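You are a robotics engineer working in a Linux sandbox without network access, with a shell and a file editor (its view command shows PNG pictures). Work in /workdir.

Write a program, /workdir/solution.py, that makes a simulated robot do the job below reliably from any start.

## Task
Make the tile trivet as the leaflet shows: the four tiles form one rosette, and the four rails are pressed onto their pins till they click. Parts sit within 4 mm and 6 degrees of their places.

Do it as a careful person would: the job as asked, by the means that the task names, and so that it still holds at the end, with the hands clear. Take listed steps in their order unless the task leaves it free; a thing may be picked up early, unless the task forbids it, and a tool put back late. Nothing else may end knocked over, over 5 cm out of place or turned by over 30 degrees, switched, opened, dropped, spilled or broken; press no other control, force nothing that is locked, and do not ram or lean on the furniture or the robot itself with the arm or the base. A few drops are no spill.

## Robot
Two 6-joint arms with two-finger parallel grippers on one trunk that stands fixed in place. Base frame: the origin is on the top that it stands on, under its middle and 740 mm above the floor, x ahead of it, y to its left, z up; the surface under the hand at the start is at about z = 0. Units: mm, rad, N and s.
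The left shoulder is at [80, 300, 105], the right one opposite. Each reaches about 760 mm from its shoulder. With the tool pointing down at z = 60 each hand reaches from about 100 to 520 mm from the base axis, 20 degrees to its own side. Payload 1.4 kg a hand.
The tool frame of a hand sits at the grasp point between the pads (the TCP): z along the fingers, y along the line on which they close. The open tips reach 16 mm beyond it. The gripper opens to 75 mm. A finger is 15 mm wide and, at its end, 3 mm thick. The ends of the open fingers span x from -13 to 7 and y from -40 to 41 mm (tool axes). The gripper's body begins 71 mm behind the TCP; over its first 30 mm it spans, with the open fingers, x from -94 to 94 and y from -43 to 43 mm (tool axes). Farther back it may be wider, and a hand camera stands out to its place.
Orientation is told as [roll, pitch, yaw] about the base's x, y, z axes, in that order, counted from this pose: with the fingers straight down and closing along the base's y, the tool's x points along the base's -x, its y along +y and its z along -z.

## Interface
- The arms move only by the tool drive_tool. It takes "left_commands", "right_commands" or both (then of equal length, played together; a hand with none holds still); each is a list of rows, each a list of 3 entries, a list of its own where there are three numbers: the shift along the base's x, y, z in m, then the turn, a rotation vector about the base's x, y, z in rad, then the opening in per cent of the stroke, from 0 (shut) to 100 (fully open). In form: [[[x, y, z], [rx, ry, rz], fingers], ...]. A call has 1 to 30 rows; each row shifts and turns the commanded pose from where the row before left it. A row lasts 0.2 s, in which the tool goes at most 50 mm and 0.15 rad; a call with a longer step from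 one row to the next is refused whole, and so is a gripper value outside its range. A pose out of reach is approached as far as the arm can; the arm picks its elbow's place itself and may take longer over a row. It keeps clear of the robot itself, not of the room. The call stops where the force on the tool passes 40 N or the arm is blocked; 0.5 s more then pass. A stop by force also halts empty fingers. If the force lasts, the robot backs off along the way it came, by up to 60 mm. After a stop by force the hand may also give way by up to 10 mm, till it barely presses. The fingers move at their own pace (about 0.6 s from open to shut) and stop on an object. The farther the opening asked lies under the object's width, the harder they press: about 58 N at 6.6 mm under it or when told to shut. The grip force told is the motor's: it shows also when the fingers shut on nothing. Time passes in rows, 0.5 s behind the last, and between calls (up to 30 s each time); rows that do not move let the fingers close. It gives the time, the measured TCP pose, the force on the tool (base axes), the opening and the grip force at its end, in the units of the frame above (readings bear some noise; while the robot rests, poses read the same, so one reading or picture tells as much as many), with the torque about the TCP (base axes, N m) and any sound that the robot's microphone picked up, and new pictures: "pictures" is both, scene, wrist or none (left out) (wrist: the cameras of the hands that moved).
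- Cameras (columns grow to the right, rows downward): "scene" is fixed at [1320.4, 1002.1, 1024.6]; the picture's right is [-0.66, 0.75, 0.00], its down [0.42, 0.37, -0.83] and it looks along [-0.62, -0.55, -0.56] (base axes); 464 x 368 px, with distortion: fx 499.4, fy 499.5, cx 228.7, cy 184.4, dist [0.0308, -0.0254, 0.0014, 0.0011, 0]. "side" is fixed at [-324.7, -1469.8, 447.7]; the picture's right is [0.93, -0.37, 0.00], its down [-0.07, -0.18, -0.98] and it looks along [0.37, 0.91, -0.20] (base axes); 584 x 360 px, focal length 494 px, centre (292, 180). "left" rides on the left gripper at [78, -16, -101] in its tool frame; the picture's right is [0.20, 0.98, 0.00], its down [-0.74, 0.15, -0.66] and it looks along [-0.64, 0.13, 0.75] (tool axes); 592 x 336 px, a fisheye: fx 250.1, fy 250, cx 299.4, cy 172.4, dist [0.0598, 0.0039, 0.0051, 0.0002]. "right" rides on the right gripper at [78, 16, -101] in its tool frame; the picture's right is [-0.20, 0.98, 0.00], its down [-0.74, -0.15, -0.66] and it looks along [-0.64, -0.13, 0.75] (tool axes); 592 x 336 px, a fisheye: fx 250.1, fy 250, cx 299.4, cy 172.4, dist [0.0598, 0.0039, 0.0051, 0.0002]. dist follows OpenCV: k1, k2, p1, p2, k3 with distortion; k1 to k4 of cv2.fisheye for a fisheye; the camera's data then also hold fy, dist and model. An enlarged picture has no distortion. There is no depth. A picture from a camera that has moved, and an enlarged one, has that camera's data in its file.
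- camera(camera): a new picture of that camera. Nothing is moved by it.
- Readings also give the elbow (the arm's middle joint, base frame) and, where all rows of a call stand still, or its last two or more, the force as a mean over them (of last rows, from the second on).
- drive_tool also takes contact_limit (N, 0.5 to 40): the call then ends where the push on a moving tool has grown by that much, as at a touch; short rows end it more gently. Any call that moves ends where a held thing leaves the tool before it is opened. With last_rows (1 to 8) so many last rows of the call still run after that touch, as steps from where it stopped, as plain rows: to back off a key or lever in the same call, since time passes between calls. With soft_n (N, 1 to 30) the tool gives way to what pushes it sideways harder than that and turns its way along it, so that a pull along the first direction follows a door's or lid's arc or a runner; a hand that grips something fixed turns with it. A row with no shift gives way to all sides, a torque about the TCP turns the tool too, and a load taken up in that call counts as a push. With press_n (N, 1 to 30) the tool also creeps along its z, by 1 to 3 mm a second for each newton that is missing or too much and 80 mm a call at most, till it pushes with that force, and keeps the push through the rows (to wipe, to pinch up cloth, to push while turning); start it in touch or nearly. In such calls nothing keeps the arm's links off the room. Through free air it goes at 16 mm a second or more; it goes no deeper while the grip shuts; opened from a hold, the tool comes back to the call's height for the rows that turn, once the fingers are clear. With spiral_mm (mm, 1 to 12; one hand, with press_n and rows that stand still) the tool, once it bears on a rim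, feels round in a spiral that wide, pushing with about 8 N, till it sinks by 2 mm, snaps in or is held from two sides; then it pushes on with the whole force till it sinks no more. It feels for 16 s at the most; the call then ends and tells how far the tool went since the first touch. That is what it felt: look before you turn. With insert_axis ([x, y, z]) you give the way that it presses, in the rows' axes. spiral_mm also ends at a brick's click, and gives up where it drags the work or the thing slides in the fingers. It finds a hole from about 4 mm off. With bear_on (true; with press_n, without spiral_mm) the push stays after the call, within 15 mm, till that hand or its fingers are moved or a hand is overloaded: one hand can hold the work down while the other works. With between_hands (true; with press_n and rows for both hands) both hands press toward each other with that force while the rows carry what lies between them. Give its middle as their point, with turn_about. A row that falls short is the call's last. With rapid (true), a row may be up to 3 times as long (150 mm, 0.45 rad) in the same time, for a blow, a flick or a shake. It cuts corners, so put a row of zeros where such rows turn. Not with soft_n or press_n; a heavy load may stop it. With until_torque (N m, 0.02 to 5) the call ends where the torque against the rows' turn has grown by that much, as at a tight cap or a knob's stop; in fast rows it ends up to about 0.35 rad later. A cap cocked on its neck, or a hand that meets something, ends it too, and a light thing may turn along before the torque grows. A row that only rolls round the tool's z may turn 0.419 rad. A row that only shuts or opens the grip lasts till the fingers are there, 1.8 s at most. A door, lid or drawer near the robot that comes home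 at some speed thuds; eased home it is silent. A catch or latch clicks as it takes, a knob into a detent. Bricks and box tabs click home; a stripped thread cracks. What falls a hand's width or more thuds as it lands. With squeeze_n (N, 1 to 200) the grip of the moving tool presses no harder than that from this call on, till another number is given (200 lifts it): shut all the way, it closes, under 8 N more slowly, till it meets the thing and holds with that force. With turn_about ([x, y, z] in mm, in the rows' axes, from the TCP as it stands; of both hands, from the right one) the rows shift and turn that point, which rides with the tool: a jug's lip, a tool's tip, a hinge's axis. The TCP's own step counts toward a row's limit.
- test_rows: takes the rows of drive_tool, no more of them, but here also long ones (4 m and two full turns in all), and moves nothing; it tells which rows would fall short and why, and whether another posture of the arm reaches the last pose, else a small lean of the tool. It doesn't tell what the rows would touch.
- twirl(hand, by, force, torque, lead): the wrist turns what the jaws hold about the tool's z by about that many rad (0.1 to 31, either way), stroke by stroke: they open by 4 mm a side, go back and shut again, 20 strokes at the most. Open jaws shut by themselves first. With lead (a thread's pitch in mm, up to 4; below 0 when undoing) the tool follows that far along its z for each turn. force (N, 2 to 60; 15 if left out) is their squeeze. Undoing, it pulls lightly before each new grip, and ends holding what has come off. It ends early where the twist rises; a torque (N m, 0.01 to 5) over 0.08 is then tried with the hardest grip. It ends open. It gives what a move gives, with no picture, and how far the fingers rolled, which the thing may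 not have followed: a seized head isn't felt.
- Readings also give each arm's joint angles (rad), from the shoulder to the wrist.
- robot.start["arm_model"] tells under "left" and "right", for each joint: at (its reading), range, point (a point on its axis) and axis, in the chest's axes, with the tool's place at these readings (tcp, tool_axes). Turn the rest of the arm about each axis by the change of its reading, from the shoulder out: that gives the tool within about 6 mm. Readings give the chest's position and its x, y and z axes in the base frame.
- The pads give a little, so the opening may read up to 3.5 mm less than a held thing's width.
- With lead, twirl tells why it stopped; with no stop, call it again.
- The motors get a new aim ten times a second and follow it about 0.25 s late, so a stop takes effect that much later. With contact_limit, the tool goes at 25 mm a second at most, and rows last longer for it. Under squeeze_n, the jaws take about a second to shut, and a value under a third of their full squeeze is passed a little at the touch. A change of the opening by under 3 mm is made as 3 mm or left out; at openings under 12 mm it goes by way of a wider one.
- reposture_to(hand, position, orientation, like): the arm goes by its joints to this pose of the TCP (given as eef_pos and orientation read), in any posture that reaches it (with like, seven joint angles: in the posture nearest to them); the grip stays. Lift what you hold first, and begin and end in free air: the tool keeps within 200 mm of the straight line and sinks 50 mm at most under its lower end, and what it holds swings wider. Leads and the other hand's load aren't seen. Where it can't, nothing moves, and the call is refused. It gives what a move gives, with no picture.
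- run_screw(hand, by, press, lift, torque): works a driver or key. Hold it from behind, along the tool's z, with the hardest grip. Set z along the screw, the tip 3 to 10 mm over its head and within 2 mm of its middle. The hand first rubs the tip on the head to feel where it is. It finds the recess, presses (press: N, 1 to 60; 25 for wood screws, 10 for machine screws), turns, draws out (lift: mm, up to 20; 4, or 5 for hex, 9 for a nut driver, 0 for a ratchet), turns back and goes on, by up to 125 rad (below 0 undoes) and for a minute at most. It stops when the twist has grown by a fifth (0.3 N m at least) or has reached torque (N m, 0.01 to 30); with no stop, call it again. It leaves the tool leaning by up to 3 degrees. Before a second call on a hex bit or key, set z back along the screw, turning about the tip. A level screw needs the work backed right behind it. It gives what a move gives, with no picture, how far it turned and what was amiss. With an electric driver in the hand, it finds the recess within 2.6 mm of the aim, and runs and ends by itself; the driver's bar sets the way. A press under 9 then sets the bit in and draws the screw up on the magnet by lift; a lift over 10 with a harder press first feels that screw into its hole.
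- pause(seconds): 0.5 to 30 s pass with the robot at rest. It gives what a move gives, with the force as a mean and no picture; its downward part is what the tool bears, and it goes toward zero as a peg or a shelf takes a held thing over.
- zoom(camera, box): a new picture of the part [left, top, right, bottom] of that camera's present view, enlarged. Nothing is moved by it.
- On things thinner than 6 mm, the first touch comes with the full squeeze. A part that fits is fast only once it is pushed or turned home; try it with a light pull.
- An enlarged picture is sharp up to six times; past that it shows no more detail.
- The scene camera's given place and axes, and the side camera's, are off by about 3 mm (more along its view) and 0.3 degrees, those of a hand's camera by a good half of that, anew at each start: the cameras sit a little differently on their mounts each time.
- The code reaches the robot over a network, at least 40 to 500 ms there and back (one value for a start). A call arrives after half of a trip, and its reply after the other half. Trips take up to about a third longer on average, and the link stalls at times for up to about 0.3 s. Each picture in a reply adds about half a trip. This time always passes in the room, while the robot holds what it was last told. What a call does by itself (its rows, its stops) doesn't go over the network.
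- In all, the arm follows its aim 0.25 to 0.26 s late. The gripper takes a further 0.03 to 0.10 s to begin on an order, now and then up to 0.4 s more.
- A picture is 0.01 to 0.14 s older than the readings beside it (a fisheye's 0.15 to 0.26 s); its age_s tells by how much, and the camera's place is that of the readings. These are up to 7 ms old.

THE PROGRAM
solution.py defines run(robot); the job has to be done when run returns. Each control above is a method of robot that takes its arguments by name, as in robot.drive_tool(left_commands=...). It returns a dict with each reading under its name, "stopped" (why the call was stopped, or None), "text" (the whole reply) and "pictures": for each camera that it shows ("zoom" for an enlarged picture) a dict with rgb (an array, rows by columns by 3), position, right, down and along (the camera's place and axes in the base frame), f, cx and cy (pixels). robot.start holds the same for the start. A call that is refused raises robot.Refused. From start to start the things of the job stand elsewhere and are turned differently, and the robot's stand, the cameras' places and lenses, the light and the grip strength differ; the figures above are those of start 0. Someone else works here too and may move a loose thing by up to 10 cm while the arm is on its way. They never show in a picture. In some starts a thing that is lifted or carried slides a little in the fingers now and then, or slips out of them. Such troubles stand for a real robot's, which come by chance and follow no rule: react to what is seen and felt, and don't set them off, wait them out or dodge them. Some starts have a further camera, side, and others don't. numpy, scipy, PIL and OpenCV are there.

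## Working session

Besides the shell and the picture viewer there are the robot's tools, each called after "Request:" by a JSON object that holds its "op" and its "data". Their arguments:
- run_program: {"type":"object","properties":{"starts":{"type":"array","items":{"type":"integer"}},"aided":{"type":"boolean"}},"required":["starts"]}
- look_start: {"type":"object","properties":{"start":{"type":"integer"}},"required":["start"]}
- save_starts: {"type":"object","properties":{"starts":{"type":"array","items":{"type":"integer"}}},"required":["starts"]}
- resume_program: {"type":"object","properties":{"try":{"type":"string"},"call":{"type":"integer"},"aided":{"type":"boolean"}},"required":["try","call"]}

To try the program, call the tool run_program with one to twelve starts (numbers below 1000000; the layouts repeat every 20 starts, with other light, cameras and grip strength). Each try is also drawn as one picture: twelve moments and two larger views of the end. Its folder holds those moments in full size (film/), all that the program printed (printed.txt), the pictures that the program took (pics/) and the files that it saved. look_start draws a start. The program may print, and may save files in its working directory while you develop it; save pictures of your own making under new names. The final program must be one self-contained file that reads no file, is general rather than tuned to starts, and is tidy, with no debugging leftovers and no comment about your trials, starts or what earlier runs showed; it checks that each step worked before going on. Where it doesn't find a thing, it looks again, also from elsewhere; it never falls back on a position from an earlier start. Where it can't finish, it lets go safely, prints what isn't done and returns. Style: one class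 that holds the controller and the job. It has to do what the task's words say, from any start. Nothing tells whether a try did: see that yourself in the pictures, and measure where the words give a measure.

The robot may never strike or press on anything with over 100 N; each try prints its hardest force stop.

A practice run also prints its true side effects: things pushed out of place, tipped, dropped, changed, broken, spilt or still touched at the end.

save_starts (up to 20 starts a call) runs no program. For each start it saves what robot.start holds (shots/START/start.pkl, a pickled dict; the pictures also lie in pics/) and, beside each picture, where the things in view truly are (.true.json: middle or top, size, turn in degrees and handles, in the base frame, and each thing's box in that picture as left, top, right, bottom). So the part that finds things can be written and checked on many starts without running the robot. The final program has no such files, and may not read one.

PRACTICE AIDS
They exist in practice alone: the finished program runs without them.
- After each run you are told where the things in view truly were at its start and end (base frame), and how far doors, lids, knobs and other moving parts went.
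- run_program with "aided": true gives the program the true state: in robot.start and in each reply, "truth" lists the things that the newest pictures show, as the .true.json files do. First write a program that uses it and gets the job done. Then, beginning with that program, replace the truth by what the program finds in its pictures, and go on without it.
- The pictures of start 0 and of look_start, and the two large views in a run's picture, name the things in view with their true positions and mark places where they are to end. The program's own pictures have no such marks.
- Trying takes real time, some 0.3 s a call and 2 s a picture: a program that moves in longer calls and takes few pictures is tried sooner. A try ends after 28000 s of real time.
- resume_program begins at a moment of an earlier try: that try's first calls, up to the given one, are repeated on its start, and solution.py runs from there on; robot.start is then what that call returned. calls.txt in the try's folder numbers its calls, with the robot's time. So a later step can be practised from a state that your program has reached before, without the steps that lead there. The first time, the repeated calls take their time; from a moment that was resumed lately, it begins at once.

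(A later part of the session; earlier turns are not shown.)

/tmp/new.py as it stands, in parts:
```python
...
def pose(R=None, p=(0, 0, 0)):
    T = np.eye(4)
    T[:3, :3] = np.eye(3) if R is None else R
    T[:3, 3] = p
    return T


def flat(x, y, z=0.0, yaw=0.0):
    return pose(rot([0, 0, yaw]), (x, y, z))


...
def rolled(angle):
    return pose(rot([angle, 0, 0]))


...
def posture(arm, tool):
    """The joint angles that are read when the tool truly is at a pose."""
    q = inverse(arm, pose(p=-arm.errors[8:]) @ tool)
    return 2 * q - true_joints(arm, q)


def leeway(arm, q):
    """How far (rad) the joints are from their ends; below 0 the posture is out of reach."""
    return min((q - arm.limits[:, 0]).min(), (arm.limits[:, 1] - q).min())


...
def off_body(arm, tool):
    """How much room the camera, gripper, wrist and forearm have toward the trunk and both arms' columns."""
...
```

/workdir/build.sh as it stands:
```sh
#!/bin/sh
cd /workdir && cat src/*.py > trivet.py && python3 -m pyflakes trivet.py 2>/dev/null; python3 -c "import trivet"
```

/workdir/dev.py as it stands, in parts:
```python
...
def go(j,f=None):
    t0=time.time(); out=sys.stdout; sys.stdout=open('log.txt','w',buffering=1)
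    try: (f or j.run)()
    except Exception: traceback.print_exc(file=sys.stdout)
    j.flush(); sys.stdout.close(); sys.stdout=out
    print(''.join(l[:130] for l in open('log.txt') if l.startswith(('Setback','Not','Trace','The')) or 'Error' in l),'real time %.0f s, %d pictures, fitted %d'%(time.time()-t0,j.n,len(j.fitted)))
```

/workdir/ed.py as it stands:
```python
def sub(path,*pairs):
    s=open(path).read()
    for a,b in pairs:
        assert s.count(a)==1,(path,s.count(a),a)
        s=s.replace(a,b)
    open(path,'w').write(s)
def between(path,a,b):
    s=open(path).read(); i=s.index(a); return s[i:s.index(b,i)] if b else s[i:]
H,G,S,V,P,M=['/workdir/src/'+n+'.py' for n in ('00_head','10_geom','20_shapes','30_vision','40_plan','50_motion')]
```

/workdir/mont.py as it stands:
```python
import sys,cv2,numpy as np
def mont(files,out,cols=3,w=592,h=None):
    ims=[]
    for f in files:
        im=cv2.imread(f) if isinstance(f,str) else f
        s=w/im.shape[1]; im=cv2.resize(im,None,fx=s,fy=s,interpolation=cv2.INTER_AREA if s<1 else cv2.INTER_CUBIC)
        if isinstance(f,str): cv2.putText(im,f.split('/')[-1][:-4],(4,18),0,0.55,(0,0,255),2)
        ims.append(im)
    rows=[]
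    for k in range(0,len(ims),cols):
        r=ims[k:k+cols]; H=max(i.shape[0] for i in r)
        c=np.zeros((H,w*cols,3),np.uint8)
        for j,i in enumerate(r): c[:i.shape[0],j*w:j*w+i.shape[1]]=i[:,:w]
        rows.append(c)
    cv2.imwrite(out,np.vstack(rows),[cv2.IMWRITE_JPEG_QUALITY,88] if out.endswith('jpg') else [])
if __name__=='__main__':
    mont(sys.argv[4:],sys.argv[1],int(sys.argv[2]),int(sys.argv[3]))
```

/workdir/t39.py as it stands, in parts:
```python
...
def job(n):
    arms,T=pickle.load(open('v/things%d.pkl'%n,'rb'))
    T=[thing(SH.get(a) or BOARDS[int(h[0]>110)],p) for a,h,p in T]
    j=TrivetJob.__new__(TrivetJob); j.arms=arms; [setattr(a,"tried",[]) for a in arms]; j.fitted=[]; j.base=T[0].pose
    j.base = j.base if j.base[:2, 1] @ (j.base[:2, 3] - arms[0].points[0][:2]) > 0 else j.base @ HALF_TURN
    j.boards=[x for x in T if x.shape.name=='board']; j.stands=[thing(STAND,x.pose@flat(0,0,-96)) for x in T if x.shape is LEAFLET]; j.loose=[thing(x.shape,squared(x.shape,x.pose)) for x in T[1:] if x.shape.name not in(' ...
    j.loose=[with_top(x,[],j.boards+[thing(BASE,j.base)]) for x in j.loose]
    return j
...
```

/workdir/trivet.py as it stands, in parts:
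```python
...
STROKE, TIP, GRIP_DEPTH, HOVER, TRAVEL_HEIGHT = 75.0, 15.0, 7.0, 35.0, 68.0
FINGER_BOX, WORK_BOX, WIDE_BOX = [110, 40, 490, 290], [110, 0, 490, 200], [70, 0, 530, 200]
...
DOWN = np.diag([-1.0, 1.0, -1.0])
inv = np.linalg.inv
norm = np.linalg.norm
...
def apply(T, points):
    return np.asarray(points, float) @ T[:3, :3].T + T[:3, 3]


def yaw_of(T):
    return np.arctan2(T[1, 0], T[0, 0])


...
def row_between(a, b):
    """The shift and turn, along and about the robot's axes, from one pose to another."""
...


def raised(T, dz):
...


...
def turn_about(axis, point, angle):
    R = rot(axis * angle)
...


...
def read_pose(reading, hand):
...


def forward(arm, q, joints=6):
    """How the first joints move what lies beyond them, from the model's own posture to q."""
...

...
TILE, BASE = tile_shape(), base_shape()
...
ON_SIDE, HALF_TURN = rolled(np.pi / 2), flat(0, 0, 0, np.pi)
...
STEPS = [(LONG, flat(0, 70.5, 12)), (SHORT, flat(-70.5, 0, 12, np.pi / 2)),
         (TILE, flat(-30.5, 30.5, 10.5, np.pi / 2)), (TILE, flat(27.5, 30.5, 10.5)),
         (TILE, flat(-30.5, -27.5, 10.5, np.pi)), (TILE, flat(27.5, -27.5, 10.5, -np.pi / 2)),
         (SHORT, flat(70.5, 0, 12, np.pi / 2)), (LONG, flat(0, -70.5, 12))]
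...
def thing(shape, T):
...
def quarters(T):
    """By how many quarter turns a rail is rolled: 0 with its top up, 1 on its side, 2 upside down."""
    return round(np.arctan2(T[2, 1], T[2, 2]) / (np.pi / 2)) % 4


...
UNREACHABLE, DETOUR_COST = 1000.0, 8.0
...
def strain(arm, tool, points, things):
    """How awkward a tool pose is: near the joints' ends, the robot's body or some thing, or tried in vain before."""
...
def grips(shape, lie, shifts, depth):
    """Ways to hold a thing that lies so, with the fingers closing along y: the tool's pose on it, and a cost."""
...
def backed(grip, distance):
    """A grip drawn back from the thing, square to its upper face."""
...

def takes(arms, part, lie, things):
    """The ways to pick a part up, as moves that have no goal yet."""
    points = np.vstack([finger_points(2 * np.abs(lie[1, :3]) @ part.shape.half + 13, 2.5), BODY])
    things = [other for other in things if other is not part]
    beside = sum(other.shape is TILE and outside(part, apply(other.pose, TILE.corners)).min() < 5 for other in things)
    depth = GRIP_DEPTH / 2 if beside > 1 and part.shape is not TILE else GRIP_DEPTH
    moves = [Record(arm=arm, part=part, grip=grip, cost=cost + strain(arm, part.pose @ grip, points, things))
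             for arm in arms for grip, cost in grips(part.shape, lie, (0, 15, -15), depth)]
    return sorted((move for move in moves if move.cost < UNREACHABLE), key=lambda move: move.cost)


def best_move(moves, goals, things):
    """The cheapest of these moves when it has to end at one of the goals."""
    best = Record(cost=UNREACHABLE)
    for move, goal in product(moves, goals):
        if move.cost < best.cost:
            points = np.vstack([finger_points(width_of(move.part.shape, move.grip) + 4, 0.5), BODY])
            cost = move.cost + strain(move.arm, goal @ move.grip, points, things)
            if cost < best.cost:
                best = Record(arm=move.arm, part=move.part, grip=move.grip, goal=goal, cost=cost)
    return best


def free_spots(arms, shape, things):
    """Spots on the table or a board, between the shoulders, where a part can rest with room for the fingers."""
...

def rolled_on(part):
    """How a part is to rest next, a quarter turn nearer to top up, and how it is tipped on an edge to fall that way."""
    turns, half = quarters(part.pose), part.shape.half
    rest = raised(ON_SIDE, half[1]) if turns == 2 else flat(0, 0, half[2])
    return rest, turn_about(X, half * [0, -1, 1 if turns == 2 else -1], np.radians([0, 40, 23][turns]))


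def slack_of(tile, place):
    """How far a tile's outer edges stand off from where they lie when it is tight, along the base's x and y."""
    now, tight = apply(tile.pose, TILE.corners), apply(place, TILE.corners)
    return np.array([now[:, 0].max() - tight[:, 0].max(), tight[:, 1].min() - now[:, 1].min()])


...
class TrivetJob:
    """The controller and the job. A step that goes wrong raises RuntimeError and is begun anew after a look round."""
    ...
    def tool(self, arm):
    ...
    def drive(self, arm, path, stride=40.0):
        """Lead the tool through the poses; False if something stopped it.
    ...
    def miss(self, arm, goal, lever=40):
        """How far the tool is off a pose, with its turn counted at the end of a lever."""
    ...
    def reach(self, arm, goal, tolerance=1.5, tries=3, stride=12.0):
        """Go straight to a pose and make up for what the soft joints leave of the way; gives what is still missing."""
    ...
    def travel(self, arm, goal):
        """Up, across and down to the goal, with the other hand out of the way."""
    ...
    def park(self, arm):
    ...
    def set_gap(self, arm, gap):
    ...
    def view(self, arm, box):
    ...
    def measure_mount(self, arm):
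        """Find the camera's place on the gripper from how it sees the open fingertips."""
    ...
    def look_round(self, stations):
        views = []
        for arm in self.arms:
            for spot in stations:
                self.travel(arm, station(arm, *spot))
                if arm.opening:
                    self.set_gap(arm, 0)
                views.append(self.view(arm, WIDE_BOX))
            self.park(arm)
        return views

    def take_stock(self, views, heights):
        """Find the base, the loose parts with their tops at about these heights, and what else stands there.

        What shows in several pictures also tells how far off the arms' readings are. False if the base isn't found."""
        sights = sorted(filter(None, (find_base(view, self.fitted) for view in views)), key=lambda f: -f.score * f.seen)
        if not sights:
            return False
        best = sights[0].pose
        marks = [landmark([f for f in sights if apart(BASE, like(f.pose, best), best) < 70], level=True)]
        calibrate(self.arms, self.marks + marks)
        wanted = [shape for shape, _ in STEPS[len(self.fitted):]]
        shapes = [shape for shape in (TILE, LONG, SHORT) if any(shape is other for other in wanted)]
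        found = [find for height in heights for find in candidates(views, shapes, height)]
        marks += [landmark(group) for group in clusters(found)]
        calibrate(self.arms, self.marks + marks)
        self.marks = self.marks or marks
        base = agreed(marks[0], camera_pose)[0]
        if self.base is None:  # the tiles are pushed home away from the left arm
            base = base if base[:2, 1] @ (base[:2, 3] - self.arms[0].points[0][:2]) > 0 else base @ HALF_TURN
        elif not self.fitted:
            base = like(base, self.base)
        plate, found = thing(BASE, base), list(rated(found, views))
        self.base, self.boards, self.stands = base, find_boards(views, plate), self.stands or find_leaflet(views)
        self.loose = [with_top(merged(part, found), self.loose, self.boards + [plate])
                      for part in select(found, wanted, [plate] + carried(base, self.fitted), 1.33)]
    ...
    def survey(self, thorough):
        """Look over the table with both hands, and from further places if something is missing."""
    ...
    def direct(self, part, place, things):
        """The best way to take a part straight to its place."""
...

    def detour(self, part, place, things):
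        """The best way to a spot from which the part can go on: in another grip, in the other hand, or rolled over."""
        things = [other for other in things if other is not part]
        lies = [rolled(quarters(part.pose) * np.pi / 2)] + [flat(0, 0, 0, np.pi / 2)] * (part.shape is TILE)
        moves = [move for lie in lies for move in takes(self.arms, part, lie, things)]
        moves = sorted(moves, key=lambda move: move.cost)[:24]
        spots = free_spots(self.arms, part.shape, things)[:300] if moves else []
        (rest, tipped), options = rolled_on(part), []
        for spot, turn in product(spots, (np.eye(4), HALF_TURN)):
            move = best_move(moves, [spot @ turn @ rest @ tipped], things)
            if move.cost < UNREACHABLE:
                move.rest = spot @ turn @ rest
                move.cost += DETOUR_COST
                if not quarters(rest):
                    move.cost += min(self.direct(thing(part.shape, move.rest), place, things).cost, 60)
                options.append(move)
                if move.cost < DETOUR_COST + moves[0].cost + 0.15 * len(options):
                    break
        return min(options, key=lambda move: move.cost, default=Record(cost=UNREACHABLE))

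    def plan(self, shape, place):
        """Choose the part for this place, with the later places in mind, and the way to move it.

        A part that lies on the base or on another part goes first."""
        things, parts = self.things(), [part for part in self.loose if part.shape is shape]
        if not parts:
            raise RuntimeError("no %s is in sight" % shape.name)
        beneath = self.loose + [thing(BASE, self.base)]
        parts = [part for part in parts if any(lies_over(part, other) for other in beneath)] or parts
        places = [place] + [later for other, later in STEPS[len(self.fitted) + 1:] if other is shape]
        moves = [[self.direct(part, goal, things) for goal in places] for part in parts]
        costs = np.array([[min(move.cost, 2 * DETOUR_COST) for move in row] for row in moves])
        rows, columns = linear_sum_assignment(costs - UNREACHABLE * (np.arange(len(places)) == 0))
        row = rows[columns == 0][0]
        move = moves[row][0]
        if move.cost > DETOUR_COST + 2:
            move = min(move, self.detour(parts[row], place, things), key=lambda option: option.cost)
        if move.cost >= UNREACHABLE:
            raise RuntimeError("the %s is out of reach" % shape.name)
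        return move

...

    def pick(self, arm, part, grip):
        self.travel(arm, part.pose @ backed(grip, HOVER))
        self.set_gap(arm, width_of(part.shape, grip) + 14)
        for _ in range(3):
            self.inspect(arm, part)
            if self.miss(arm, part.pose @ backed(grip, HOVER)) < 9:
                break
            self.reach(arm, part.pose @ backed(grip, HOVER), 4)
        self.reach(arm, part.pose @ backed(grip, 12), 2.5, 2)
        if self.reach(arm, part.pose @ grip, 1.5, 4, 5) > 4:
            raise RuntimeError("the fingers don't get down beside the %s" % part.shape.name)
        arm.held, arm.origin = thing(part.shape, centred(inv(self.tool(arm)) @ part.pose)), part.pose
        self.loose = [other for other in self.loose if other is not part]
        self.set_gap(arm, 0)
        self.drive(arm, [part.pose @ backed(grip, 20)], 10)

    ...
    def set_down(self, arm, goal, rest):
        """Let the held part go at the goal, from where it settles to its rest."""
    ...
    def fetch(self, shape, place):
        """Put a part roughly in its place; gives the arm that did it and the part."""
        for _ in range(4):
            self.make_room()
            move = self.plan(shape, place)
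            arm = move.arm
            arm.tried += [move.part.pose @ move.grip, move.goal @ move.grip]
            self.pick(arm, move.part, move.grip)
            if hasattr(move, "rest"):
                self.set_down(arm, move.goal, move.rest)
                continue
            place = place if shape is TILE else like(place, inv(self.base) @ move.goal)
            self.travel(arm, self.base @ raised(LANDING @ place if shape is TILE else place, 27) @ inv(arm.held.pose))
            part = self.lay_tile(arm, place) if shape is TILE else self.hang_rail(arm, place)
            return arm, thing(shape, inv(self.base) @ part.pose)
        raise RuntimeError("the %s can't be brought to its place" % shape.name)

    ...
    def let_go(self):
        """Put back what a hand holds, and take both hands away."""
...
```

Request:
{"op": "run_program", "data": {"starts": [115,103,109,118], "aided": true}}

```text
start 115: the program ran to its end; ended at 429 s after 219 calls; force stops 0; side effects: none; picture: runs/036_start115/film.png
truly, at the start (base frame, mm): trivet base middle [326.0, 141.0, 11.0], turned -169.0 degrees; patterned tile middle [290.0, 293.0, 15.0], turned 80.0 degrees; patterned tile middle [403.0, 329.0, 15.0], turned 0.0 degrees; patterned tile middle [370.0, 440.0, 15.0], turned 5.0 degrees; patterned tile middle [219.0, 429.0, 10.0], turned -146.0 degrees; long rail middle [214.0, -67.0, 17.0], turned 104.0 degrees; short rail middle [350.0, -43.0, 17.0], turned 106.0 degrees; long rail middle [386.0, -155.0, 17.0], turned 50.0 degrees; short rail middle [171.0, -176.0, 14.0], turned 92.0 degrees; tile board middle [356.0, 361.0, 5.0], turned -89.0 degrees; trivet leaflet middle [578.0, 170.0, 133.0], turned -88.0 degrees; jar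 carrier middle [575.0, -213.0, 16.0], turned -90.0 degrees; rail board middle [323.0, -117.0, 5.0], turned -88.0 degrees; carrier handle middle [620.0, -73.0, -186.0], turned -90.0 degrees
truly, at the end (base frame, mm): trivet base middle [326.0, 141.0, 11.0], turned -169.0 degrees; patterned tile middle [290.0, 293.0, 15.0], turned 80.0 degrees; patterned tile middle [403.0, 329.0, 15.0], turned 0.0 degrees; patterned tile middle [370.0, 440.0, 15.0], turned 5.0 degrees; patterned tile middle [219.0, 429.0, 10.0], turned -146.0 degrees; long rail middle [209.0, 9.0, 17.0], turned 88.0 degrees; short rail middle [347.0, -6.0, 17.0], turned 89.0 degrees; long rail middle [331.0, -294.0, 7.0], turned 30.0 degrees; short rail middle [289.0, -279.0, 7.0], turned 115.0 degrees; tile board middle [356.0, 361.0, 5.0], turned -89.0 degrees; rail board middle [299.0, -69.0, 5.0], turned -104.0 degrees
Setback the short rail doesn't get down to where it is to rest
The l r q 2 at [ 320. -280.   11.] miss 5.8 before (68, 1.0) after (0, array([  2., -18.,  -4.]))
Setback the long rail isn't where it was
The s r q 2 at [ 280. -260.   11.] miss 7.5 before (67, 3.0) after (0, array([ -0., -14.,  -4.]))
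Setback the short rail isn't between the fingers as it should be
Setback the fingers don't get down beside the long rail
 real time 614 s, 73 pictures, fitted 0

start 103: the program ran to its end; ended at 472 s after 229 calls; force stops 0; side effects: none; picture: runs/036_start103/film.png
truly, at the start (base frame, mm): trivet base middle [333.0, -14.0, 11.0], turned 70.0 degrees; patterned tile middle [468.0, 265.0, 5.0], turned 78.0 degrees; patterned tile middle [206.0, 213.0, 10.0], turned 178.0 degrees; patterned tile middle [342.0, 328.0, 15.0], turned 56.0 degrees; patterned tile middle [444.0, 179.0, 12.0], turned 170.0 degrees; long rail middle [417.0, -278.0, 17.0], turned -93.0 degrees; short rail middle [303.0, -271.0, 17.0], turned -3.0 degrees; long rail middle [360.0, -274.0, 17.0], turned -93.0 degrees; short rail middle [208.0, -351.0, 17.0], turned 128.0 degrees; rail board middle [332.0, -273.0, 5.0], turned -93.0 degrees; tile board middle [332.0, 239.0, 5.0], turned -91.0 degrees; jar carrier middle [575.0, -363.0, 16.0], turned -90.0 degrees; trivet leaflet middle [595.0, -23.0, 133.0], turned -90.0 degrees; checked lid middle [450.0, -273.0, -249.0], turned -70.0 degrees; iron hoop middle [275.0, -258.0, -246.0], turned -90.0 degrees; pressure plate middle [325.0, -401.0, -244.0], turned -90.0 degrees
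truly, at the end (base frame, mm): trivet base middle [333.0, -14.0, 11.0], turned 70.0 degrees; patterned tile middle [468.0, 265.0, 5.0], turned 78.0 degrees; patterned tile middle [205.0, 213.0, 10.0], turned 177.0 degrees; patterned tile middle [342.0, 327.0, 15.0], turned 56.0 degrees; patterned tile middle [444.0, 179.0, 12.0], turned 170.0 degrees; long rail middle [173.0, 71.0, 7.0], turned 30.0 degrees; short rail middle [319.0, 233.0, 17.0], turned 90.0 degrees; long rail middle [301.0, -284.0, 17.0], turned -30.0 degrees; short rail middle [337.0, 196.0, 17.0], turned -90.0 degrees; rail board middle [332.0, -273.0, 5.0], turned -93.0 degrees; tile board middle [332.0, 239.0, 5.0], turned -91.0 degrees; jar carrier middle [575.0, -363.0, 16.0], turned -90.0 degrees; wing nut middle [170.0, -393.0, -238.0], turned -90.0 degrees; brass washer middle [235.0, -403.0, -250.0], turned -90.0 degrees; pressure plate middle [325.0, -401.0, -244.0], turned -90.0 degrees; hoop board middle [215.0, -313.0, -260.0], turned -90.0 degrees
The s r q 2 at [320. 220.  21.] miss 3.4 before (66, 10.0) after (0, array([  1., -13.,  -4.]))
Setback the short rail isn't where it was
The l r q 2 at [180.  60.  11.] miss 6.0 before (68, 3.0) after (0, array([  1., -13.,  -4.]))
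Setback the long rail isn't where it was
The s r q 2 at [340. 180.  21.] miss 3.9 before (67, 10.0) after (0, array([  3., -16.,  -4.]))
Setback the short rail isn't between the fingers as it should be
The l r q 2 at [ 300. -300.   21.] miss 0.9 before (67, 10.0) after (0, array([  8., -15.,  -4.]))
Setback the long rail isn't between the fingers as it should be
 real time 623 s, 79 pictures, fitted 0

start 109: the program ran to its end; ended at 555 s after 267 calls; force stops 0; side effects: none; picture: runs/036_start109/film.png
truly, at the start (base frame, mm): trivet base middle [245.0, -8.0, 11.0], turned -90.0 degrees; patterned tile middle [213.0, 363.0, 12.0], turned -172.0 degrees; patterned tile middle [243.0, 235.0, 15.0], turned -61.0 degrees; patterned tile middle [330.0, 314.0, 15.0], turned -93.0 degrees; patterned tile middle [474.0, 313.0, 5.0], turned 88.0 degrees; long rail middle [420.0, -223.0, 17.0], turned -90.0 degrees; short rail middle [317.0, -170.0, 17.0], turned 168.0 degrees; long rail middle [375.0, -191.0, 17.0], turned -85.0 degrees; short rail middle [189.0, -252.0, 11.0], turned 115.0 degrees; tile board middle [331.0, 264.0, 5.0], turned -88.0 degrees; rail board middle [335.0, -223.0, 5.0], turned -90.0 degrees; jar carrier middle [575.0, -313.0, 16.0], turned -90.0 degrees; trivet leaflet middle [594.0, 35.0, 133.0], turned -88.0 degrees; stave board middle [215.0, 317.0, -252.0], turned -90.0 degrees; hoop board middle [215.0, -263.0, -260.0], turned -90.0 degrees
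truly, at the end (base frame, mm): trivet base middle [245.0, -8.0, 11.0], turned -90.0 degrees; patterned tile middle [213.0, 362.0, 12.0], turned -172.0 degrees; patterned tile middle [243.0, 234.0, 15.0], turned -61.0 degrees; patterned tile middle [330.0, 314.0, 15.0], turned -93.0 degrees; patterned tile middle [474.0, 313.0, 5.0], turned 88.0 degrees; long rail middle [344.0, 200.0, 17.0], turned 0.0 degrees; short rail middle [217.0, -334.0, 17.0], turned 92.0 degrees; long rail middle [377.0, -190.0, 7.0], turned -86.0 degrees; short rail middle [155.0, -254.0, 11.0], turned 160.0 degrees; rail board middle [269.0, -330.0, 5.0], turned -118.0 degrees; tile board middle [331.0, 263.0, 5.0], turned -88.0 degrees; jar carrier middle [575.0, -313.0, 16.0], turned -90.0 degrees; pale block middle [115.0, 357.0, -246.0], turned -90.0 degrees; stave board middle [215.0, 317.0, -252.0], turned -90.0 degrees; half-moon board middle [102.0, -328.0, -239.0], turned -90.0 degrees
The s r q 2 at [ 280. -200.   21.] miss 2.5 before (68, 10.0) after (0, array([  3., -18.,  -4.]))
Setback the short rail isn't where it was
The l r q 2 at [340. 180.  21.] miss 3.6 before (66, 10.0) after (0, array([ -4., -20.,  -4.]))
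Setback the long rail isn't between the fingers as it should be
The s r q 2 at [ 280. -240.   21.] miss 2.9 before (67, 10.0) after (0, array([  4., -14.,  -4.]))
Setback the short rail isn't where it was
Setback the long rail doesn't get down to where it is to rest
 real time 742 s, 90 pictures, fitted 0

start 118: the program ran to its end; ended at 410 s after 219 calls; force stops 0; side effects: none; picture: runs/036_start118/film.png
truly, at the start (base frame, mm): trivet base middle [345.0, -3.0, 11.0], turned 89.0 degrees; patterned tile middle [301.0, 342.0, 15.0], turned 115.0 degrees; patterned tile middle [225.0, 200.0, 13.0], turned 131.0 degrees; patterned tile middle [344.0, 215.0, 15.0], turned -75.0 degrees; patterned tile middle [444.0, 223.0, 14.0], turned -89.0 degrees; long rail middle [412.0, -233.0, 17.0], turned -84.0 degrees; short rail middle [299.0, -244.0, 17.0], turned 6.0 degrees; long rail middle [342.0, -278.0, 17.0], turned 99.0 degrees; short rail middle [172.0, -218.0, 13.0], turned -135.0 degrees; tile board middle [338.0, 261.0, 5.0], turned -90.0 degrees; rail board middle [328.0, -241.0, 5.0], turned -84.0 degrees; jar carrier middle [575.0, -313.0, 16.0], turned -90.0 degrees; trivet leaflet middle [595.0, 27.0, 133.0], turned -90.0 degrees; checked lid middle [450.0, -223.0, -249.0], turned -70.0 degrees; pressure plate middle [325.0, -351.0, -244.0], turned -90.0 degrees; iron hoop middle [275.0, -208.0, -246.0], turned -90.0 degrees
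truly, at the end (base frame, mm): trivet base middle [346.0, -6.0, 11.0], turned 91.0 degrees; patterned tile middle [301.0, 342.0, 15.0], turned 115.0 degrees; patterned tile middle [225.0, 200.0, 13.0], turned 131.0 degrees; patterned tile middle [344.0, 215.0, 15.0], turned -75.0 degrees; patterned tile middle [444.0, 223.0, 14.0], turned -89.0 degrees; long rail middle [412.0, -228.0, 17.0], turned -58.0 degrees; short rail middle [286.0, -248.0, 17.0], turned 6.0 degrees; long rail middle [314.0, -295.0, 17.0], turned 96.0 degrees; short rail middle [171.0, 10.0, 7.0], turned -60.0 degrees; tile board middle [338.0, 261.0, 5.0], turned -90.0 degrees; rail board middle [327.0, -241.0, 5.0], turned -84.0 degrees; jar carrier middle [575.0, -313.0, 16.0], turned -90.0 degrees; wing nut middle [170.0, -343.0, -238.0], turned -90.0 degrees; brass washer middle [235.0, -353.0, -250.0], turned -90.0 degrees; pressure plate middle [325.0, -351.0, -244.0], turned -90.0 degrees
The s r q 2 at [180.   0.  11.] miss 6.7 before (67, 7.0) after (0, array([  3., -14.,  -4.]))
Setback the short rail isn't where it was
The l r q 2 at [ 400. -220.   21.] miss 7.5 before (68, 19.0) after (0, array([  3., -16.,  -4.]))
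Setback the long rail isn't where it was
Setback the short rail doesn't get down to where it is to rest
The l r q 2 at [ 400. -240.   21.] miss 6.2 before (68, 18.0) after (0, array([  4., -16.,  -4.]))
Setback the long rail isn't where it was
 real time 576 s, 76 pictures, fitted 0
```

```bash
cd /workdir && cat > t43.py <<'E'
from t39 import *
np.set_printoptions(precision=2,suppress=True,linewidth=190)
j=job(20)
print(np.degrees(j.arms[0].limits).T)
for arm in j.arms[:1]:
  side=np.sign(arm.points[0][1])
  for x0 in (240,280,320,360):
    for z0 in (130,170,210):
        out=[]
        for cam in (0,np.pi):
          for lean in (-20,0,20):
            T=flat(x0,side*15,z0,np.radians(lean))@rolled(-side*np.pi/2)@flat(0,0,0,cam)@pose(DOWN)
            q=posture(arm,T); out.append('%.2f/%d'%(leeway(arm,q),off_body(arm,T)))
        print(x0,z0,T[:3,2],out,np.degrees(q).round())
E
python3 t43.py
```

```text
[[-148.    -88.     30.94  -88.      2.   -118.  ]
 [ 173.    118.    175.     88.    178.    118.  ]]
240 130 [ 0.34 -0.94 -0.  ] ['0.09/122', '0.16/122', '0.09/99', '0.12/103', '0.03/76', '-0.03/51'] [ 59.  -2. 177. -83.  80. -90.]
240 170 [ 0.34 -0.94 -0.  ] ['0.09/122', '0.36/122', '0.17/99', '0.14/103', '0.10/76', '0.05/51'] [ 59. -24. 172. -57.  80. -90.]
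240 210 [ 0.34 -0.94 -0.  ] ['0.09/122', '0.44/122', '0.27/99', '0.14/103', '0.21/76', '0.17/51'] [ 59. -35. 165. -38.  80. -90.]
280 130 [ 0.34 -0.94 -0.  ] ['0.04/149', '0.22/142', '0.13/134', '0.07/141', '0.10/114', '0.06/89'] [ 49.   3. 172. -83.  69. -90.]
280 170 [ 0.34 -0.94 -0.  ] ['0.04/149', '0.39/142', '0.29/134', '0.07/141', '0.21/114', '0.13/89'] [ 49. -15. 168. -61.  69. -90.]
280 210 [ 0.34 -0.94 -0.  ] ['0.04/149', '0.39/142', '0.37/134', '0.07/141', '0.30/114', '0.23/89'] [ 49. -26. 162. -44.  69. -90.]
320 130 [ 0.34 -0.94 -0.  ] ['0.00/180', '0.28/167', '0.18/171', '0.01/174', '0.15/152', '0.11/128'] [ 41.   8. 165. -82.  61. -90.]
320 170 [ 0.34 -0.94 -0.  ] ['0.00/180', '0.34/167', '0.41/171', '0.01/174', '0.34/152', '0.22/128'] [ 41.  -7. 162. -64.  61. -90.]
320 210 [ 0.34 -0.94 -0.  ] ['0.00/180', '0.34/167', '0.48/171', '0.01/174', '0.42/152', '0.32/128'] [ 41. -17. 157. -48.  61. -90.]
360 130 [ 0.34 -0.94 -0.  ] ['-1.05/213', '0.30/196', '0.25/203', '-0.72/205', '0.20/190', '0.15/167'] [ 35.  13. 158. -80.  55. -90.]
360 170 [ 0.34 -0.94 -0.  ] ['-1.16/213', '0.30/196', '0.44/203', '-0.84/205', '0.40/190', '0.34/167'] [ 35.   1. 156. -65.  55. -90.]
360 210 [ 0.34 -0.94 -0.  ] ['-1.28/213', '0.30/196', '0.48/203', '-0.96/205', '0.40/190', '0.42/167'] [ 35.  -9. 151. -51.  55. -90.]
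```

```bash
cd /workdir && cat > solution.py <<'E'
import sys,pickle; sys.path.insert(0,'/workdir')
from trivet import *
def run(robot):
    job=TrivetJob(robot)
    for arm in job.arms: job.park(arm)
    L,R=job.arms
    def out(side,cam,x=320,y=0): return flat(x,y,200)@rolled(-side*np.pi/2)@flat(0,0,0,cam)@pose(DOWN)
    L.parked=R.parked=False
    job.travel(L,out(1,0,320,14.5)); job.set_gap(L,22)
    for cam in (0,np.pi):
      job.travel(R,out(-1,cam,320,-70)); job.set_gap(R,36)
      for dx in (0,15,25,35,50,65,-25,-35,-50):
        here=read_pose(job.reading,'right'); goal=forward(R,posture(R,out(-1,cam,320+dx,-70)))@R.tool
        rows=[row_between(here,goal)]+[np.r_[0,5,0,0,0,0]]*14
        r=robot.test_rows(right_commands=[[list(x[:3]/1000),list(x[3:]),48] for x in rows]); print(round(cam),dx,r['text'][:150].replace('right hand would fall short',''))
      job.park(R)
    job.park(L)
E
```

```text
(no output)
```

Request:
{"op": "run_program", "data": {"starts": [115], "aided": true}}

```text
start 115: the program ran to its end; ended at 55 s after 32 calls; force stops 0; side effects: none; picture: runs/037_start115/film.png
truly, at the start (base frame, mm): trivet base middle [326.0, 141.0, 11.0], turned -169.0 degrees; patterned tile middle [290.0, 293.0, 15.0], turned 80.0 degrees; patterned tile middle [403.0, 329.0, 15.0], turned 0.0 degrees; patterned tile middle [370.0, 440.0, 15.0], turned 5.0 degrees; patterned tile middle [219.0, 429.0, 10.0], turned -146.0 degrees; long rail middle [214.0, -67.0, 17.0], turned 104.0 degrees; short rail middle [350.0, -43.0, 17.0], turned 106.0 degrees; long rail middle [386.0, -155.0, 17.0], turned 50.0 degrees; short rail middle [171.0, -176.0, 14.0], turned 92.0 degrees; tile board middle [356.0, 361.0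, 5.0], turned -89.0 degrees; trivet leaflet middle [578.0, 170.0, 133.0], turned -88.0 degrees; jar carrier middle [575.0, -213.0, 16.0], turned -90.0 degrees; rail board middle [323.0, -117.0, 5.0], turned -88.0 degrees; carrier handle middle [620.0, -73.0, -186.0], turned -90.0 degrees
truly, at the end (base frame, mm): trivet base middle [326.0, 141.0, 11.0], turned -169.0 degrees; patterned tile middle [290.0, 293.0, 15.0], turned 80.0 degrees; patterned tile middle [403.0, 329.0, 15.0], turned 0.0 degrees; patterned tile middle [370.0, 440.0, 15.0], turned 5.0 degrees; patterned tile middle [219.0, 429.0, 10.0], turned -146.0 degrees; long rail middle [214.0, -67.0, 17.0], turned 104.0 degrees; short rail middle [350.0, -43.0, 17.0], turned 106.0 degrees; long rail middle [386.0, -155.0, 17.0], turned 50.0 degrees; short rail middle [171.0, -176.0, 14.0], turned 92.0 degrees; tile board middle [356.0, 361.0, 5.0], turned -89.0 degrees; rail board middle [323.0, -117.0, 5.0], turned -88.0 degrees; jar carrier middle [575.0, -213.0, 16.0], turned -90.0 degrees
0 0 every row is in reach
0 15 every row is in reach
0 25 every row is in reach
0 35 every row is in reach
0 50 every row is in reach
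0 65 every row is in reach
0 -25 every row is in reach
0 -35 every row is in reach
0 -50 every row is in reach
3 0 every row is in reach
3 15 every row is in reach
3 25 every row is in reach
3 35 every row is in reach
3 50 every row is in reach
3 65 every row is in reach
3 -25 every row is in reach
3 -35 every row is in reach
3 -50 every row is in reach
```

```bash
cd /workdir && cp trivet_v5.py solution.py && python3 - <<'E'
from ed import *
sub(P,(between(P,'def rolled_on(part):','def slack_of'),'''def held_out(arm):
    """The pose in which a hand, lying level, holds a rail out to the other one."""
    side = np.sign(arm.points[0][1])
    return flat(arm.points[0][0] + 275, side * TIP, 160) @ rolled(-side * np.pi / 2) @ pose(DOWN)


'''),
('''def takes(arms, part, lie, things):
    """The ways to pick a part up, as moves that have no goal yet."""''','''def takes(arms, part, lie, things, shifts=(0, 15, -15)):
    """The ways to pick a part up, as moves that lead nowhere yet."""'''),
('''    moves = [Record(arm=arm, part=part, grip=grip, cost=cost + strain(arm, part.pose @ grip, points, things))
             for arm in arms for grip, cost in grips(part.shape, lie, (0, 15, -15), depth)]
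''','''    moves = [Record(arm=arm, part=part, grip=grip, goal=part.pose,
                    cost=cost + strain(arm, part.pose @ grip, points, things))
             for arm in arms for grip, cost in grips(part.shape, lie, shifts, depth)]
'''),
('''def best_move(''','''def cheapest(moves):
    return min(moves, key=lambda move: move.cost, default=Record(cost=UNREACHABLE))


def best_move('''))
sub(S,("0 with its top up, 1 on its side, 2 upside down","0 with its top up, 1 or 3 on its side, 2 upside down"))
sub(M,(between(M,'    def detour(self','    def plan(self'),'''    def detour(self, moves, place, things, tip=0.0):
        """The best of these moves to a spot from which the part can go on, where it is let go tipped on an edge."""
        if not moves:
            return Record(cost=UNREACHABLE)
        moves, shape, options = sorted(moves, key=lambda move: move.cost)[:24], moves[0].part.shape, []
        tipped = turn_about(X, shape.half * [0, -np.sign(tip), -1], tip)
        for spot, turn in product(free_spots(self.arms, shape, things)[:300], (np.eye(4), HALF_TURN)):
            rest = raised(spot, shape.half[2]) @ turn
            move = best_move(moves, [rest @ tipped], things)
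            if move.cost < UNREACHABLE:
                move.rest = rest
                move.cost += DETOUR_COST + min(self.direct(thing(shape, rest), place, things).cost, 60)
                options.append(move)
                if move.cost < DETOUR_COST + moves[0].cost + 0.15 * len(options):
                    break
        return cheapest(options)

    def indirect(self, part, place, things):
        """The best way to change the grip or the hand, to lay a rail flat, or to pick it up for turning it over."""
        things, roll = [other for other in things if other is not part], quarters(part.pose) * np.pi / 2
        lies = [rolled(roll)] + [flat(0, 0, 0, np.pi / 2)] * (part.shape is TILE)
        moves = [move for lie in lies for move in takes(self.arms, part, lie, things)]
        if quarters(part.pose) == 2:
            return cheapest(moves)
        return self.detour(moves, place, things, np.radians(40) * np.sin(roll))

'''),
("move = min(move, self.detour(parts[row], place, things), key=lambda option: option.cost)","move = cheapest([move, self.indirect(parts[row], place, things)])"),
('''    def pick(self, arm, part, grip):
        self.travel(arm, part.pose @ backed(grip, HOVER))
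        self.set_gap''','''    def grasp(self, arm, part, grip):
        self.set_gap'''),
('''        self.set_gap(arm, 0)
        self.drive(arm, [part.pose @ backed(grip, 20)], 10)
''','''        self.set_gap(arm, 0)

    def pick(self, arm, part, grip):
        self.travel(arm, part.pose @ backed(grip, HOVER))
        self.grasp(arm, part, grip)
        self.drive(arm, [part.pose @ backed(grip, 20)], 10)

    def hand_over(self, giver, place):
        """Turn the held rail over: the other hand takes it by its far face. Gives that hand's way to set it down."""
        taker = next(arm for arm in self.arms if arm is not giver)
        self.travel(giver, held_out(giver))
        part, things = thing(giver.held.shape, self.tool(giver) @ giver.held.pose), self.things()
        shifts = apply(inv(giver.held.pose), TIP * Z)[0] + np.array([-30, 30])
        move = self.detour(takes([taker], part, np.eye(4), things, shifts), place, things)
        if move.cost >= UNREACHABLE:
            raise RuntimeError("the %s can't be turned over" % part.shape.name)
        taker.parked = False
        try:
            self.travel(taker, part.pose @ backed(move.grip, 90))
            self.reach(taker, part.pose @ backed(move.grip, HOVER), 4)
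            self.grasp(taker, part, move.grip)
            giver.held, taker.origin = None, move.rest
        finally:
            empty = taker if giver.held else giver
            self.set_gap(empty, STROKE / 2)
            self.reach(empty, self.tool(empty) @ flat(0, 0, -60), 8)
            self.park(empty)
        return move
'''),
('''            if hasattr(move, "rest"):
                self.set_down(arm, move.goal, move.rest)
''','''            if quarters(move.part.pose) == 2:
                move = self.hand_over(arm, place)
            if hasattr(move, "rest"):
                self.set_down(move.arm, move.goal, move.rest)
'''))
E
grep -n "ON_SIDE\|rolled_on" src/*.py; ./build.sh; awk 'length>120' trivet.py
cat > rolltest.py <<'E'
import sys; sys.path.insert(0,'/workdir')
from dev import *
class Roll(Dev):
    save=False
    def true(s,arm,part):
        s.view(arm,WIDE_BOX)
        c=[t for t in s.robot.truth if t['name']==part.shape.name]
        return min(c,key=lambda t:norm(np.array(t['centre'])-part.pose[:3,3])) if c else None
    def release(s,arm,extra):
        t=s.true(arm,thing(arm.held.shape,s.tool(arm)@arm.held.pose))
        s.before=(t['tilt'],t['foot_top_z']) if t else None; s.missed=s.miss(arm,s.goal@inv(arm.held.pose))
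        return super().release(arm,extra)
    def test(s):
        for arm in s.arms: s.park(arm); s.measure_mount(arm)
        s.survey(False)
        for shape,place in (STEPS[6],STEPS[7],STEPS[1],STEPS[0],STEPS[6]):
            parts=[p for p in s.loose if p.shape is shape]; part=parts[0]
            if not quarters(part.pose): part.pose=part.pose@rolled(np.pi)
            try:
                q=quarters(part.pose); m=s.indirect(part,place,s.things())
                if m.cost>=UNREACHABLE: print('The roll has no plan'); break
                s.goal=part.pose; s.pick(m.arm,part,m.grip)
                if q==2: m=s.hand_over(m.arm,place)
                s.goal=m.goal; s.set_down(m.arm,m.goal,m.rest); part=s.loose[-1]
                t=s.true(m.arm,part)
                print('The',shape.name[0],m.arm.hand[0],'q',q,'at',part.pose[:3,3].round(),'miss %.1f'%s.missed,'before',s.before,'after',t and (t['tilt'],apply(inv(flat(*part.pose[:3,3],yaw_of(part.pose))),t['centre']).round()))
            except RuntimeError as e:
                print('Setback',e); s.let_go(); s.survey(False)
        s.let_go()
def run(robot): j=Roll(robot); go(j,j.test)
E
echo 'import sys; sys.path.insert(0,"/workdir")
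from rolltest import run' > solution.py
```

```text
src/20_shapes.py:131:ON_SIDE, HALF_TURN = rolled(np.pi / 2), flat(0, 0, 0, np.pi)
src/30_vision.py:247:        for shape, lie in [(shape, np.eye(4)) for shape in shapes] + [(shape, ON_SIDE) for shape in rails]:
```

Request:
{"op": "run_program", "data": {"starts": [115,109], "aided": true}}

```text
start 115: the program ran to its end; ended at 377 s after 183 calls; force stops 0; side effects: none; picture: runs/038_start115/film.png
truly, at the start (base frame, mm): trivet base middle [326.0, 141.0, 11.0], turned -169.0 degrees; patterned tile middle [290.0, 293.0, 15.0], turned 80.0 degrees; patterned tile middle [403.0, 329.0, 15.0], turned 0.0 degrees; patterned tile middle [370.0, 440.0, 15.0], turned 5.0 degrees; patterned tile middle [219.0, 429.0, 10.0], turned -146.0 degrees; long rail middle [214.0, -67.0, 17.0], turned 104.0 degrees; short rail middle [350.0, -43.0, 17.0], turned 106.0 degrees; long rail middle [386.0, -155.0, 17.0], turned 50.0 degrees; short rail middle [171.0, -176.0, 14.0], turned 92.0 degrees; tile board middle [356.0, 361.0, 5.0], turned -89.0 degrees; trivet leaflet middle [578.0, 170.0, 133.0], turned -88.0 degrees; jar carrier middle [575.0, -213.0, 16.0], turned -90.0 degrees; rail board middle [323.0, -117.0, 5.0], turned -88.0 degrees; carrier handle middle [620.0, -73.0, -186.0], turned -90.0 degrees
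truly, at the end (base frame, mm): trivet base middle [326.0, 141.0, 11.0], turned -169.0 degrees; patterned tile middle [290.0, 293.0, 15.0], turned 80.0 degrees; patterned tile middle [403.0, 329.0, 15.0], turned 0.0 degrees; patterned tile middle [370.0, 440.0, 15.0], turned 5.0 degrees; patterned tile middle [219.0, 429.0, 10.0], turned -146.0 degrees; long rail middle [399.0, 19.0, 7.0], turned 0.0 degrees; short rail middle [301.0, -81.0, 17.0], turned -90.0 degrees; long rail middle [300.0, -140.0, 17.0], turned 0.0 degrees; short rail middle [180.0, 82.0, 7.0], turned 1.0 degrees; tile board middle [356.0, 361.0, 5.0], turned -89.0 degrees; rail board middle [323.0, -117.0, 5.0], turned -88.0 degrees
The s l q 2 at [180. 120.   6.] miss 4.6 before (179, [0.0, 13.0]) after (180, array([1., 0., 0.]))
The l l q 2 at [400.  20.   6.] miss 1.5 before (180, [0.0, 13.0]) after (180, array([-1., -1.,  0.]))
The s l q 2 at [300. -80.  16.] miss 4.4 before (179, [10.0, 25.0]) after (180, array([ 1., -1.,  0.]))
The l l q 2 at [ 300. -140.   16.] miss 4.4 before (180, [10.0, 23.0]) after (180, array([-0.,  0.,  0.]))
The s r q 2 at [180.  80.   6.] miss 6.0 before (0, [0.0, 13.0]) after (0, array([-2., -0.,  0.]))
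 real time 471 s, 34 pictures, fitted 0

start 109: the program ran to its end; ended at 330 s after 164 calls; force stops 0; side effects: none; picture: runs/038_start109/film.png
truly, at the start (base frame, mm): trivet base middle [245.0, -8.0, 11.0], turned -90.0 degrees; patterned tile middle [213.0, 363.0, 12.0], turned -172.0 degrees; patterned tile middle [243.0, 235.0, 15.0], turned -61.0 degrees; patterned tile middle [330.0, 314.0, 15.0], turned -93.0 degrees; patterned tile middle [474.0, 313.0, 5.0], turned 88.0 degrees; long rail middle [420.0, -223.0, 17.0], turned -90.0 degrees; short rail middle [317.0, -170.0, 17.0], turned 168.0 degrees; long rail middle [375.0, -191.0, 17.0], turned -85.0 degrees; short rail middle [189.0, -252.0, 11.0], turned 115.0 degrees; tile board middle [331.0, 264.0, 5.0], turned -88.0 degrees; rail board middle [335.0, -223.0, 5.0], turned -90.0 degrees; jar carrier middle [575.0, -313.0, 16.0], turned -90.0 degrees; trivet leaflet middle [594.0, 35.0, 133.0], turned -88.0 degrees; stave board middle [215.0, 317.0, -252.0], turned -90.0 degrees; hoop board middle [215.0, -263.0, -260.0], turned -90.0 degrees
truly, at the end (base frame, mm): 
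The s l q 2 at [380.   0.   6.] miss 1.2 before (179, [0.0, 14.0]) after (180, array([-0.,  0.,  0.]))
The l l q 2 at [400. 120.   6.] miss 1.4 before (179, [0.0, 16.0]) after (180, array([-1., -1.,  0.]))
The s r q 1 at [ 280. -220.   16.] miss 3.3 before (40, [10.0, 37.0]) after (0, array([-1., -4.,  0.]))
The l l q 2 at [200. 120.   6.] miss 1.8 before (180, [0.0, 13.0]) after None
The s l q 2 at [380.   0.   6.] miss 1.1 before None after None
 real time 403 s, 33 pictures, fitted 0
```

View /workdir/runs/038_start109/film.png

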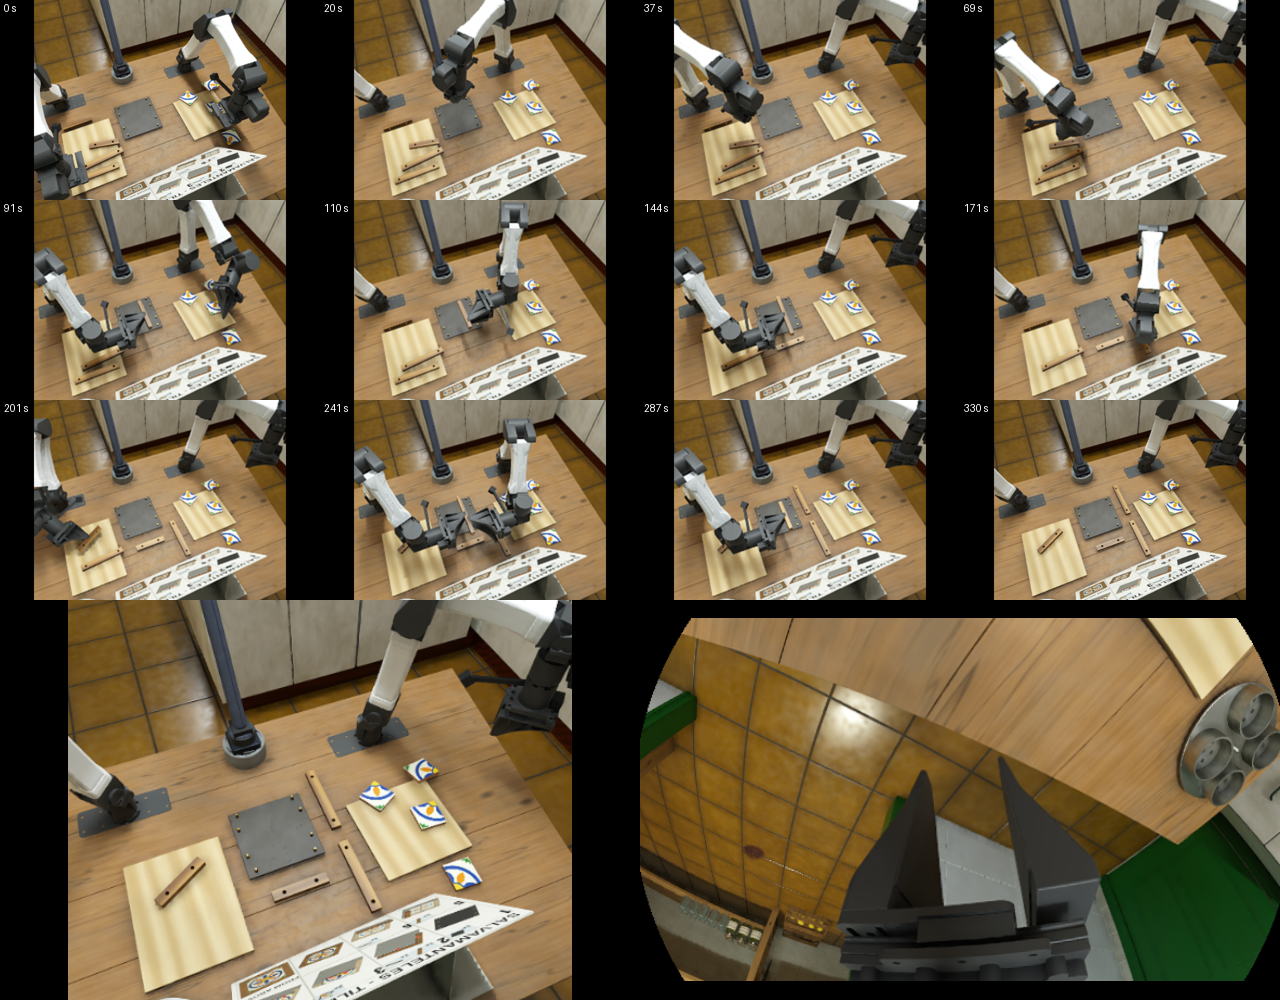

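```bash
cd /workdir && cat runs/038_start109/log.txt | cut -c1-170; python3 mont.py v/a.png 5 310 $(ls runs/038_start109/o/*.jpg | tail -15)
```

```text
 34/ 14 survey base [244.39  -8.17] -90.1 loose t242,235,18 t473,313,4 t212,363,13 t329,315,15 l420,-224,15 s316,-172,16 l375,-193,15 s190,-254,11 fix 2 1
 37/ 15 inspect [ 0.36 -0.81 -0.35  0.    0.74 -0.32] 0.90/1.00
 44/ 15 picked gap 20.8 hold [-0.3   0.   -0.64  0.    0.01  0.  ]
 50/ 16 inspect [ 2.9   1.8   2.97  0.05 -0.48 -0.41] 0.83/0.99
The s l q 2 at [380.   0.   6.] miss 1.2 before (179, [0.0, 14.0]) after (180, array([-0.,  0.,  0.]))
 67/ 19 inspect [ 0.4  -1.2  -0.9  -0.   -0.27 -0.05] 0.78/1.00
 71/ 19 picked gap 20.8 hold [-0.78  0.   -0.58 -0.   -0.09  0.  ]
 76/ 20 inspect [3.82 1.94 2.72 0.55 1.5  0.08] 0.83/1.00
The l l q 2 at [400. 120.   6.] miss 1.4 before (179, [0.0, 16.0]) after (180, array([-1., -1.,  0.]))
 93/ 23 inspect [ 0.34  2.4   2.67 -0.01  0.39 -4.34] 0.87/0.82
 97/ 23 picked gap 11.8 hold [-0.96 -0.31 -0.   -0.    0.   -0.  ]
The s r q 1 at [ 280. -220.   16.] miss 3.3 before (40, [10.0, 37.0]) after (0, array([-1., -4.,  0.]))
109/ 26 inspect [ 0.52 -0.91 -1.06 -0.   -0.2  -0.22] 0.79/1.00
113/ 26 picked gap 20.8 hold [ 0.43  0.   -0.84  0.    0.1   0.  ]
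119/ 27 inspect [2.9  3.21 3.2  0.87 1.56 0.16] 0.86/1.00
The l l q 2 at [200. 120.   6.] miss 1.8 before (180, [0.0, 13.0]) after None
136/ 30 inspect [-1.97 -1.21 -0.13 -0.   -0.15 -0.28] 0.83/1.00
144/ 30 picked gap 20.8 hold [ 0.07 -0.    0.12  0.    0.02 -0.  ]
150/ 31 inspect [ 3.    1.67  4.62  0.41 -0.15 -0.52] 0.78/1.00
The s l q 2 at [380.   0.   6.] miss 1.1 before None after None
```

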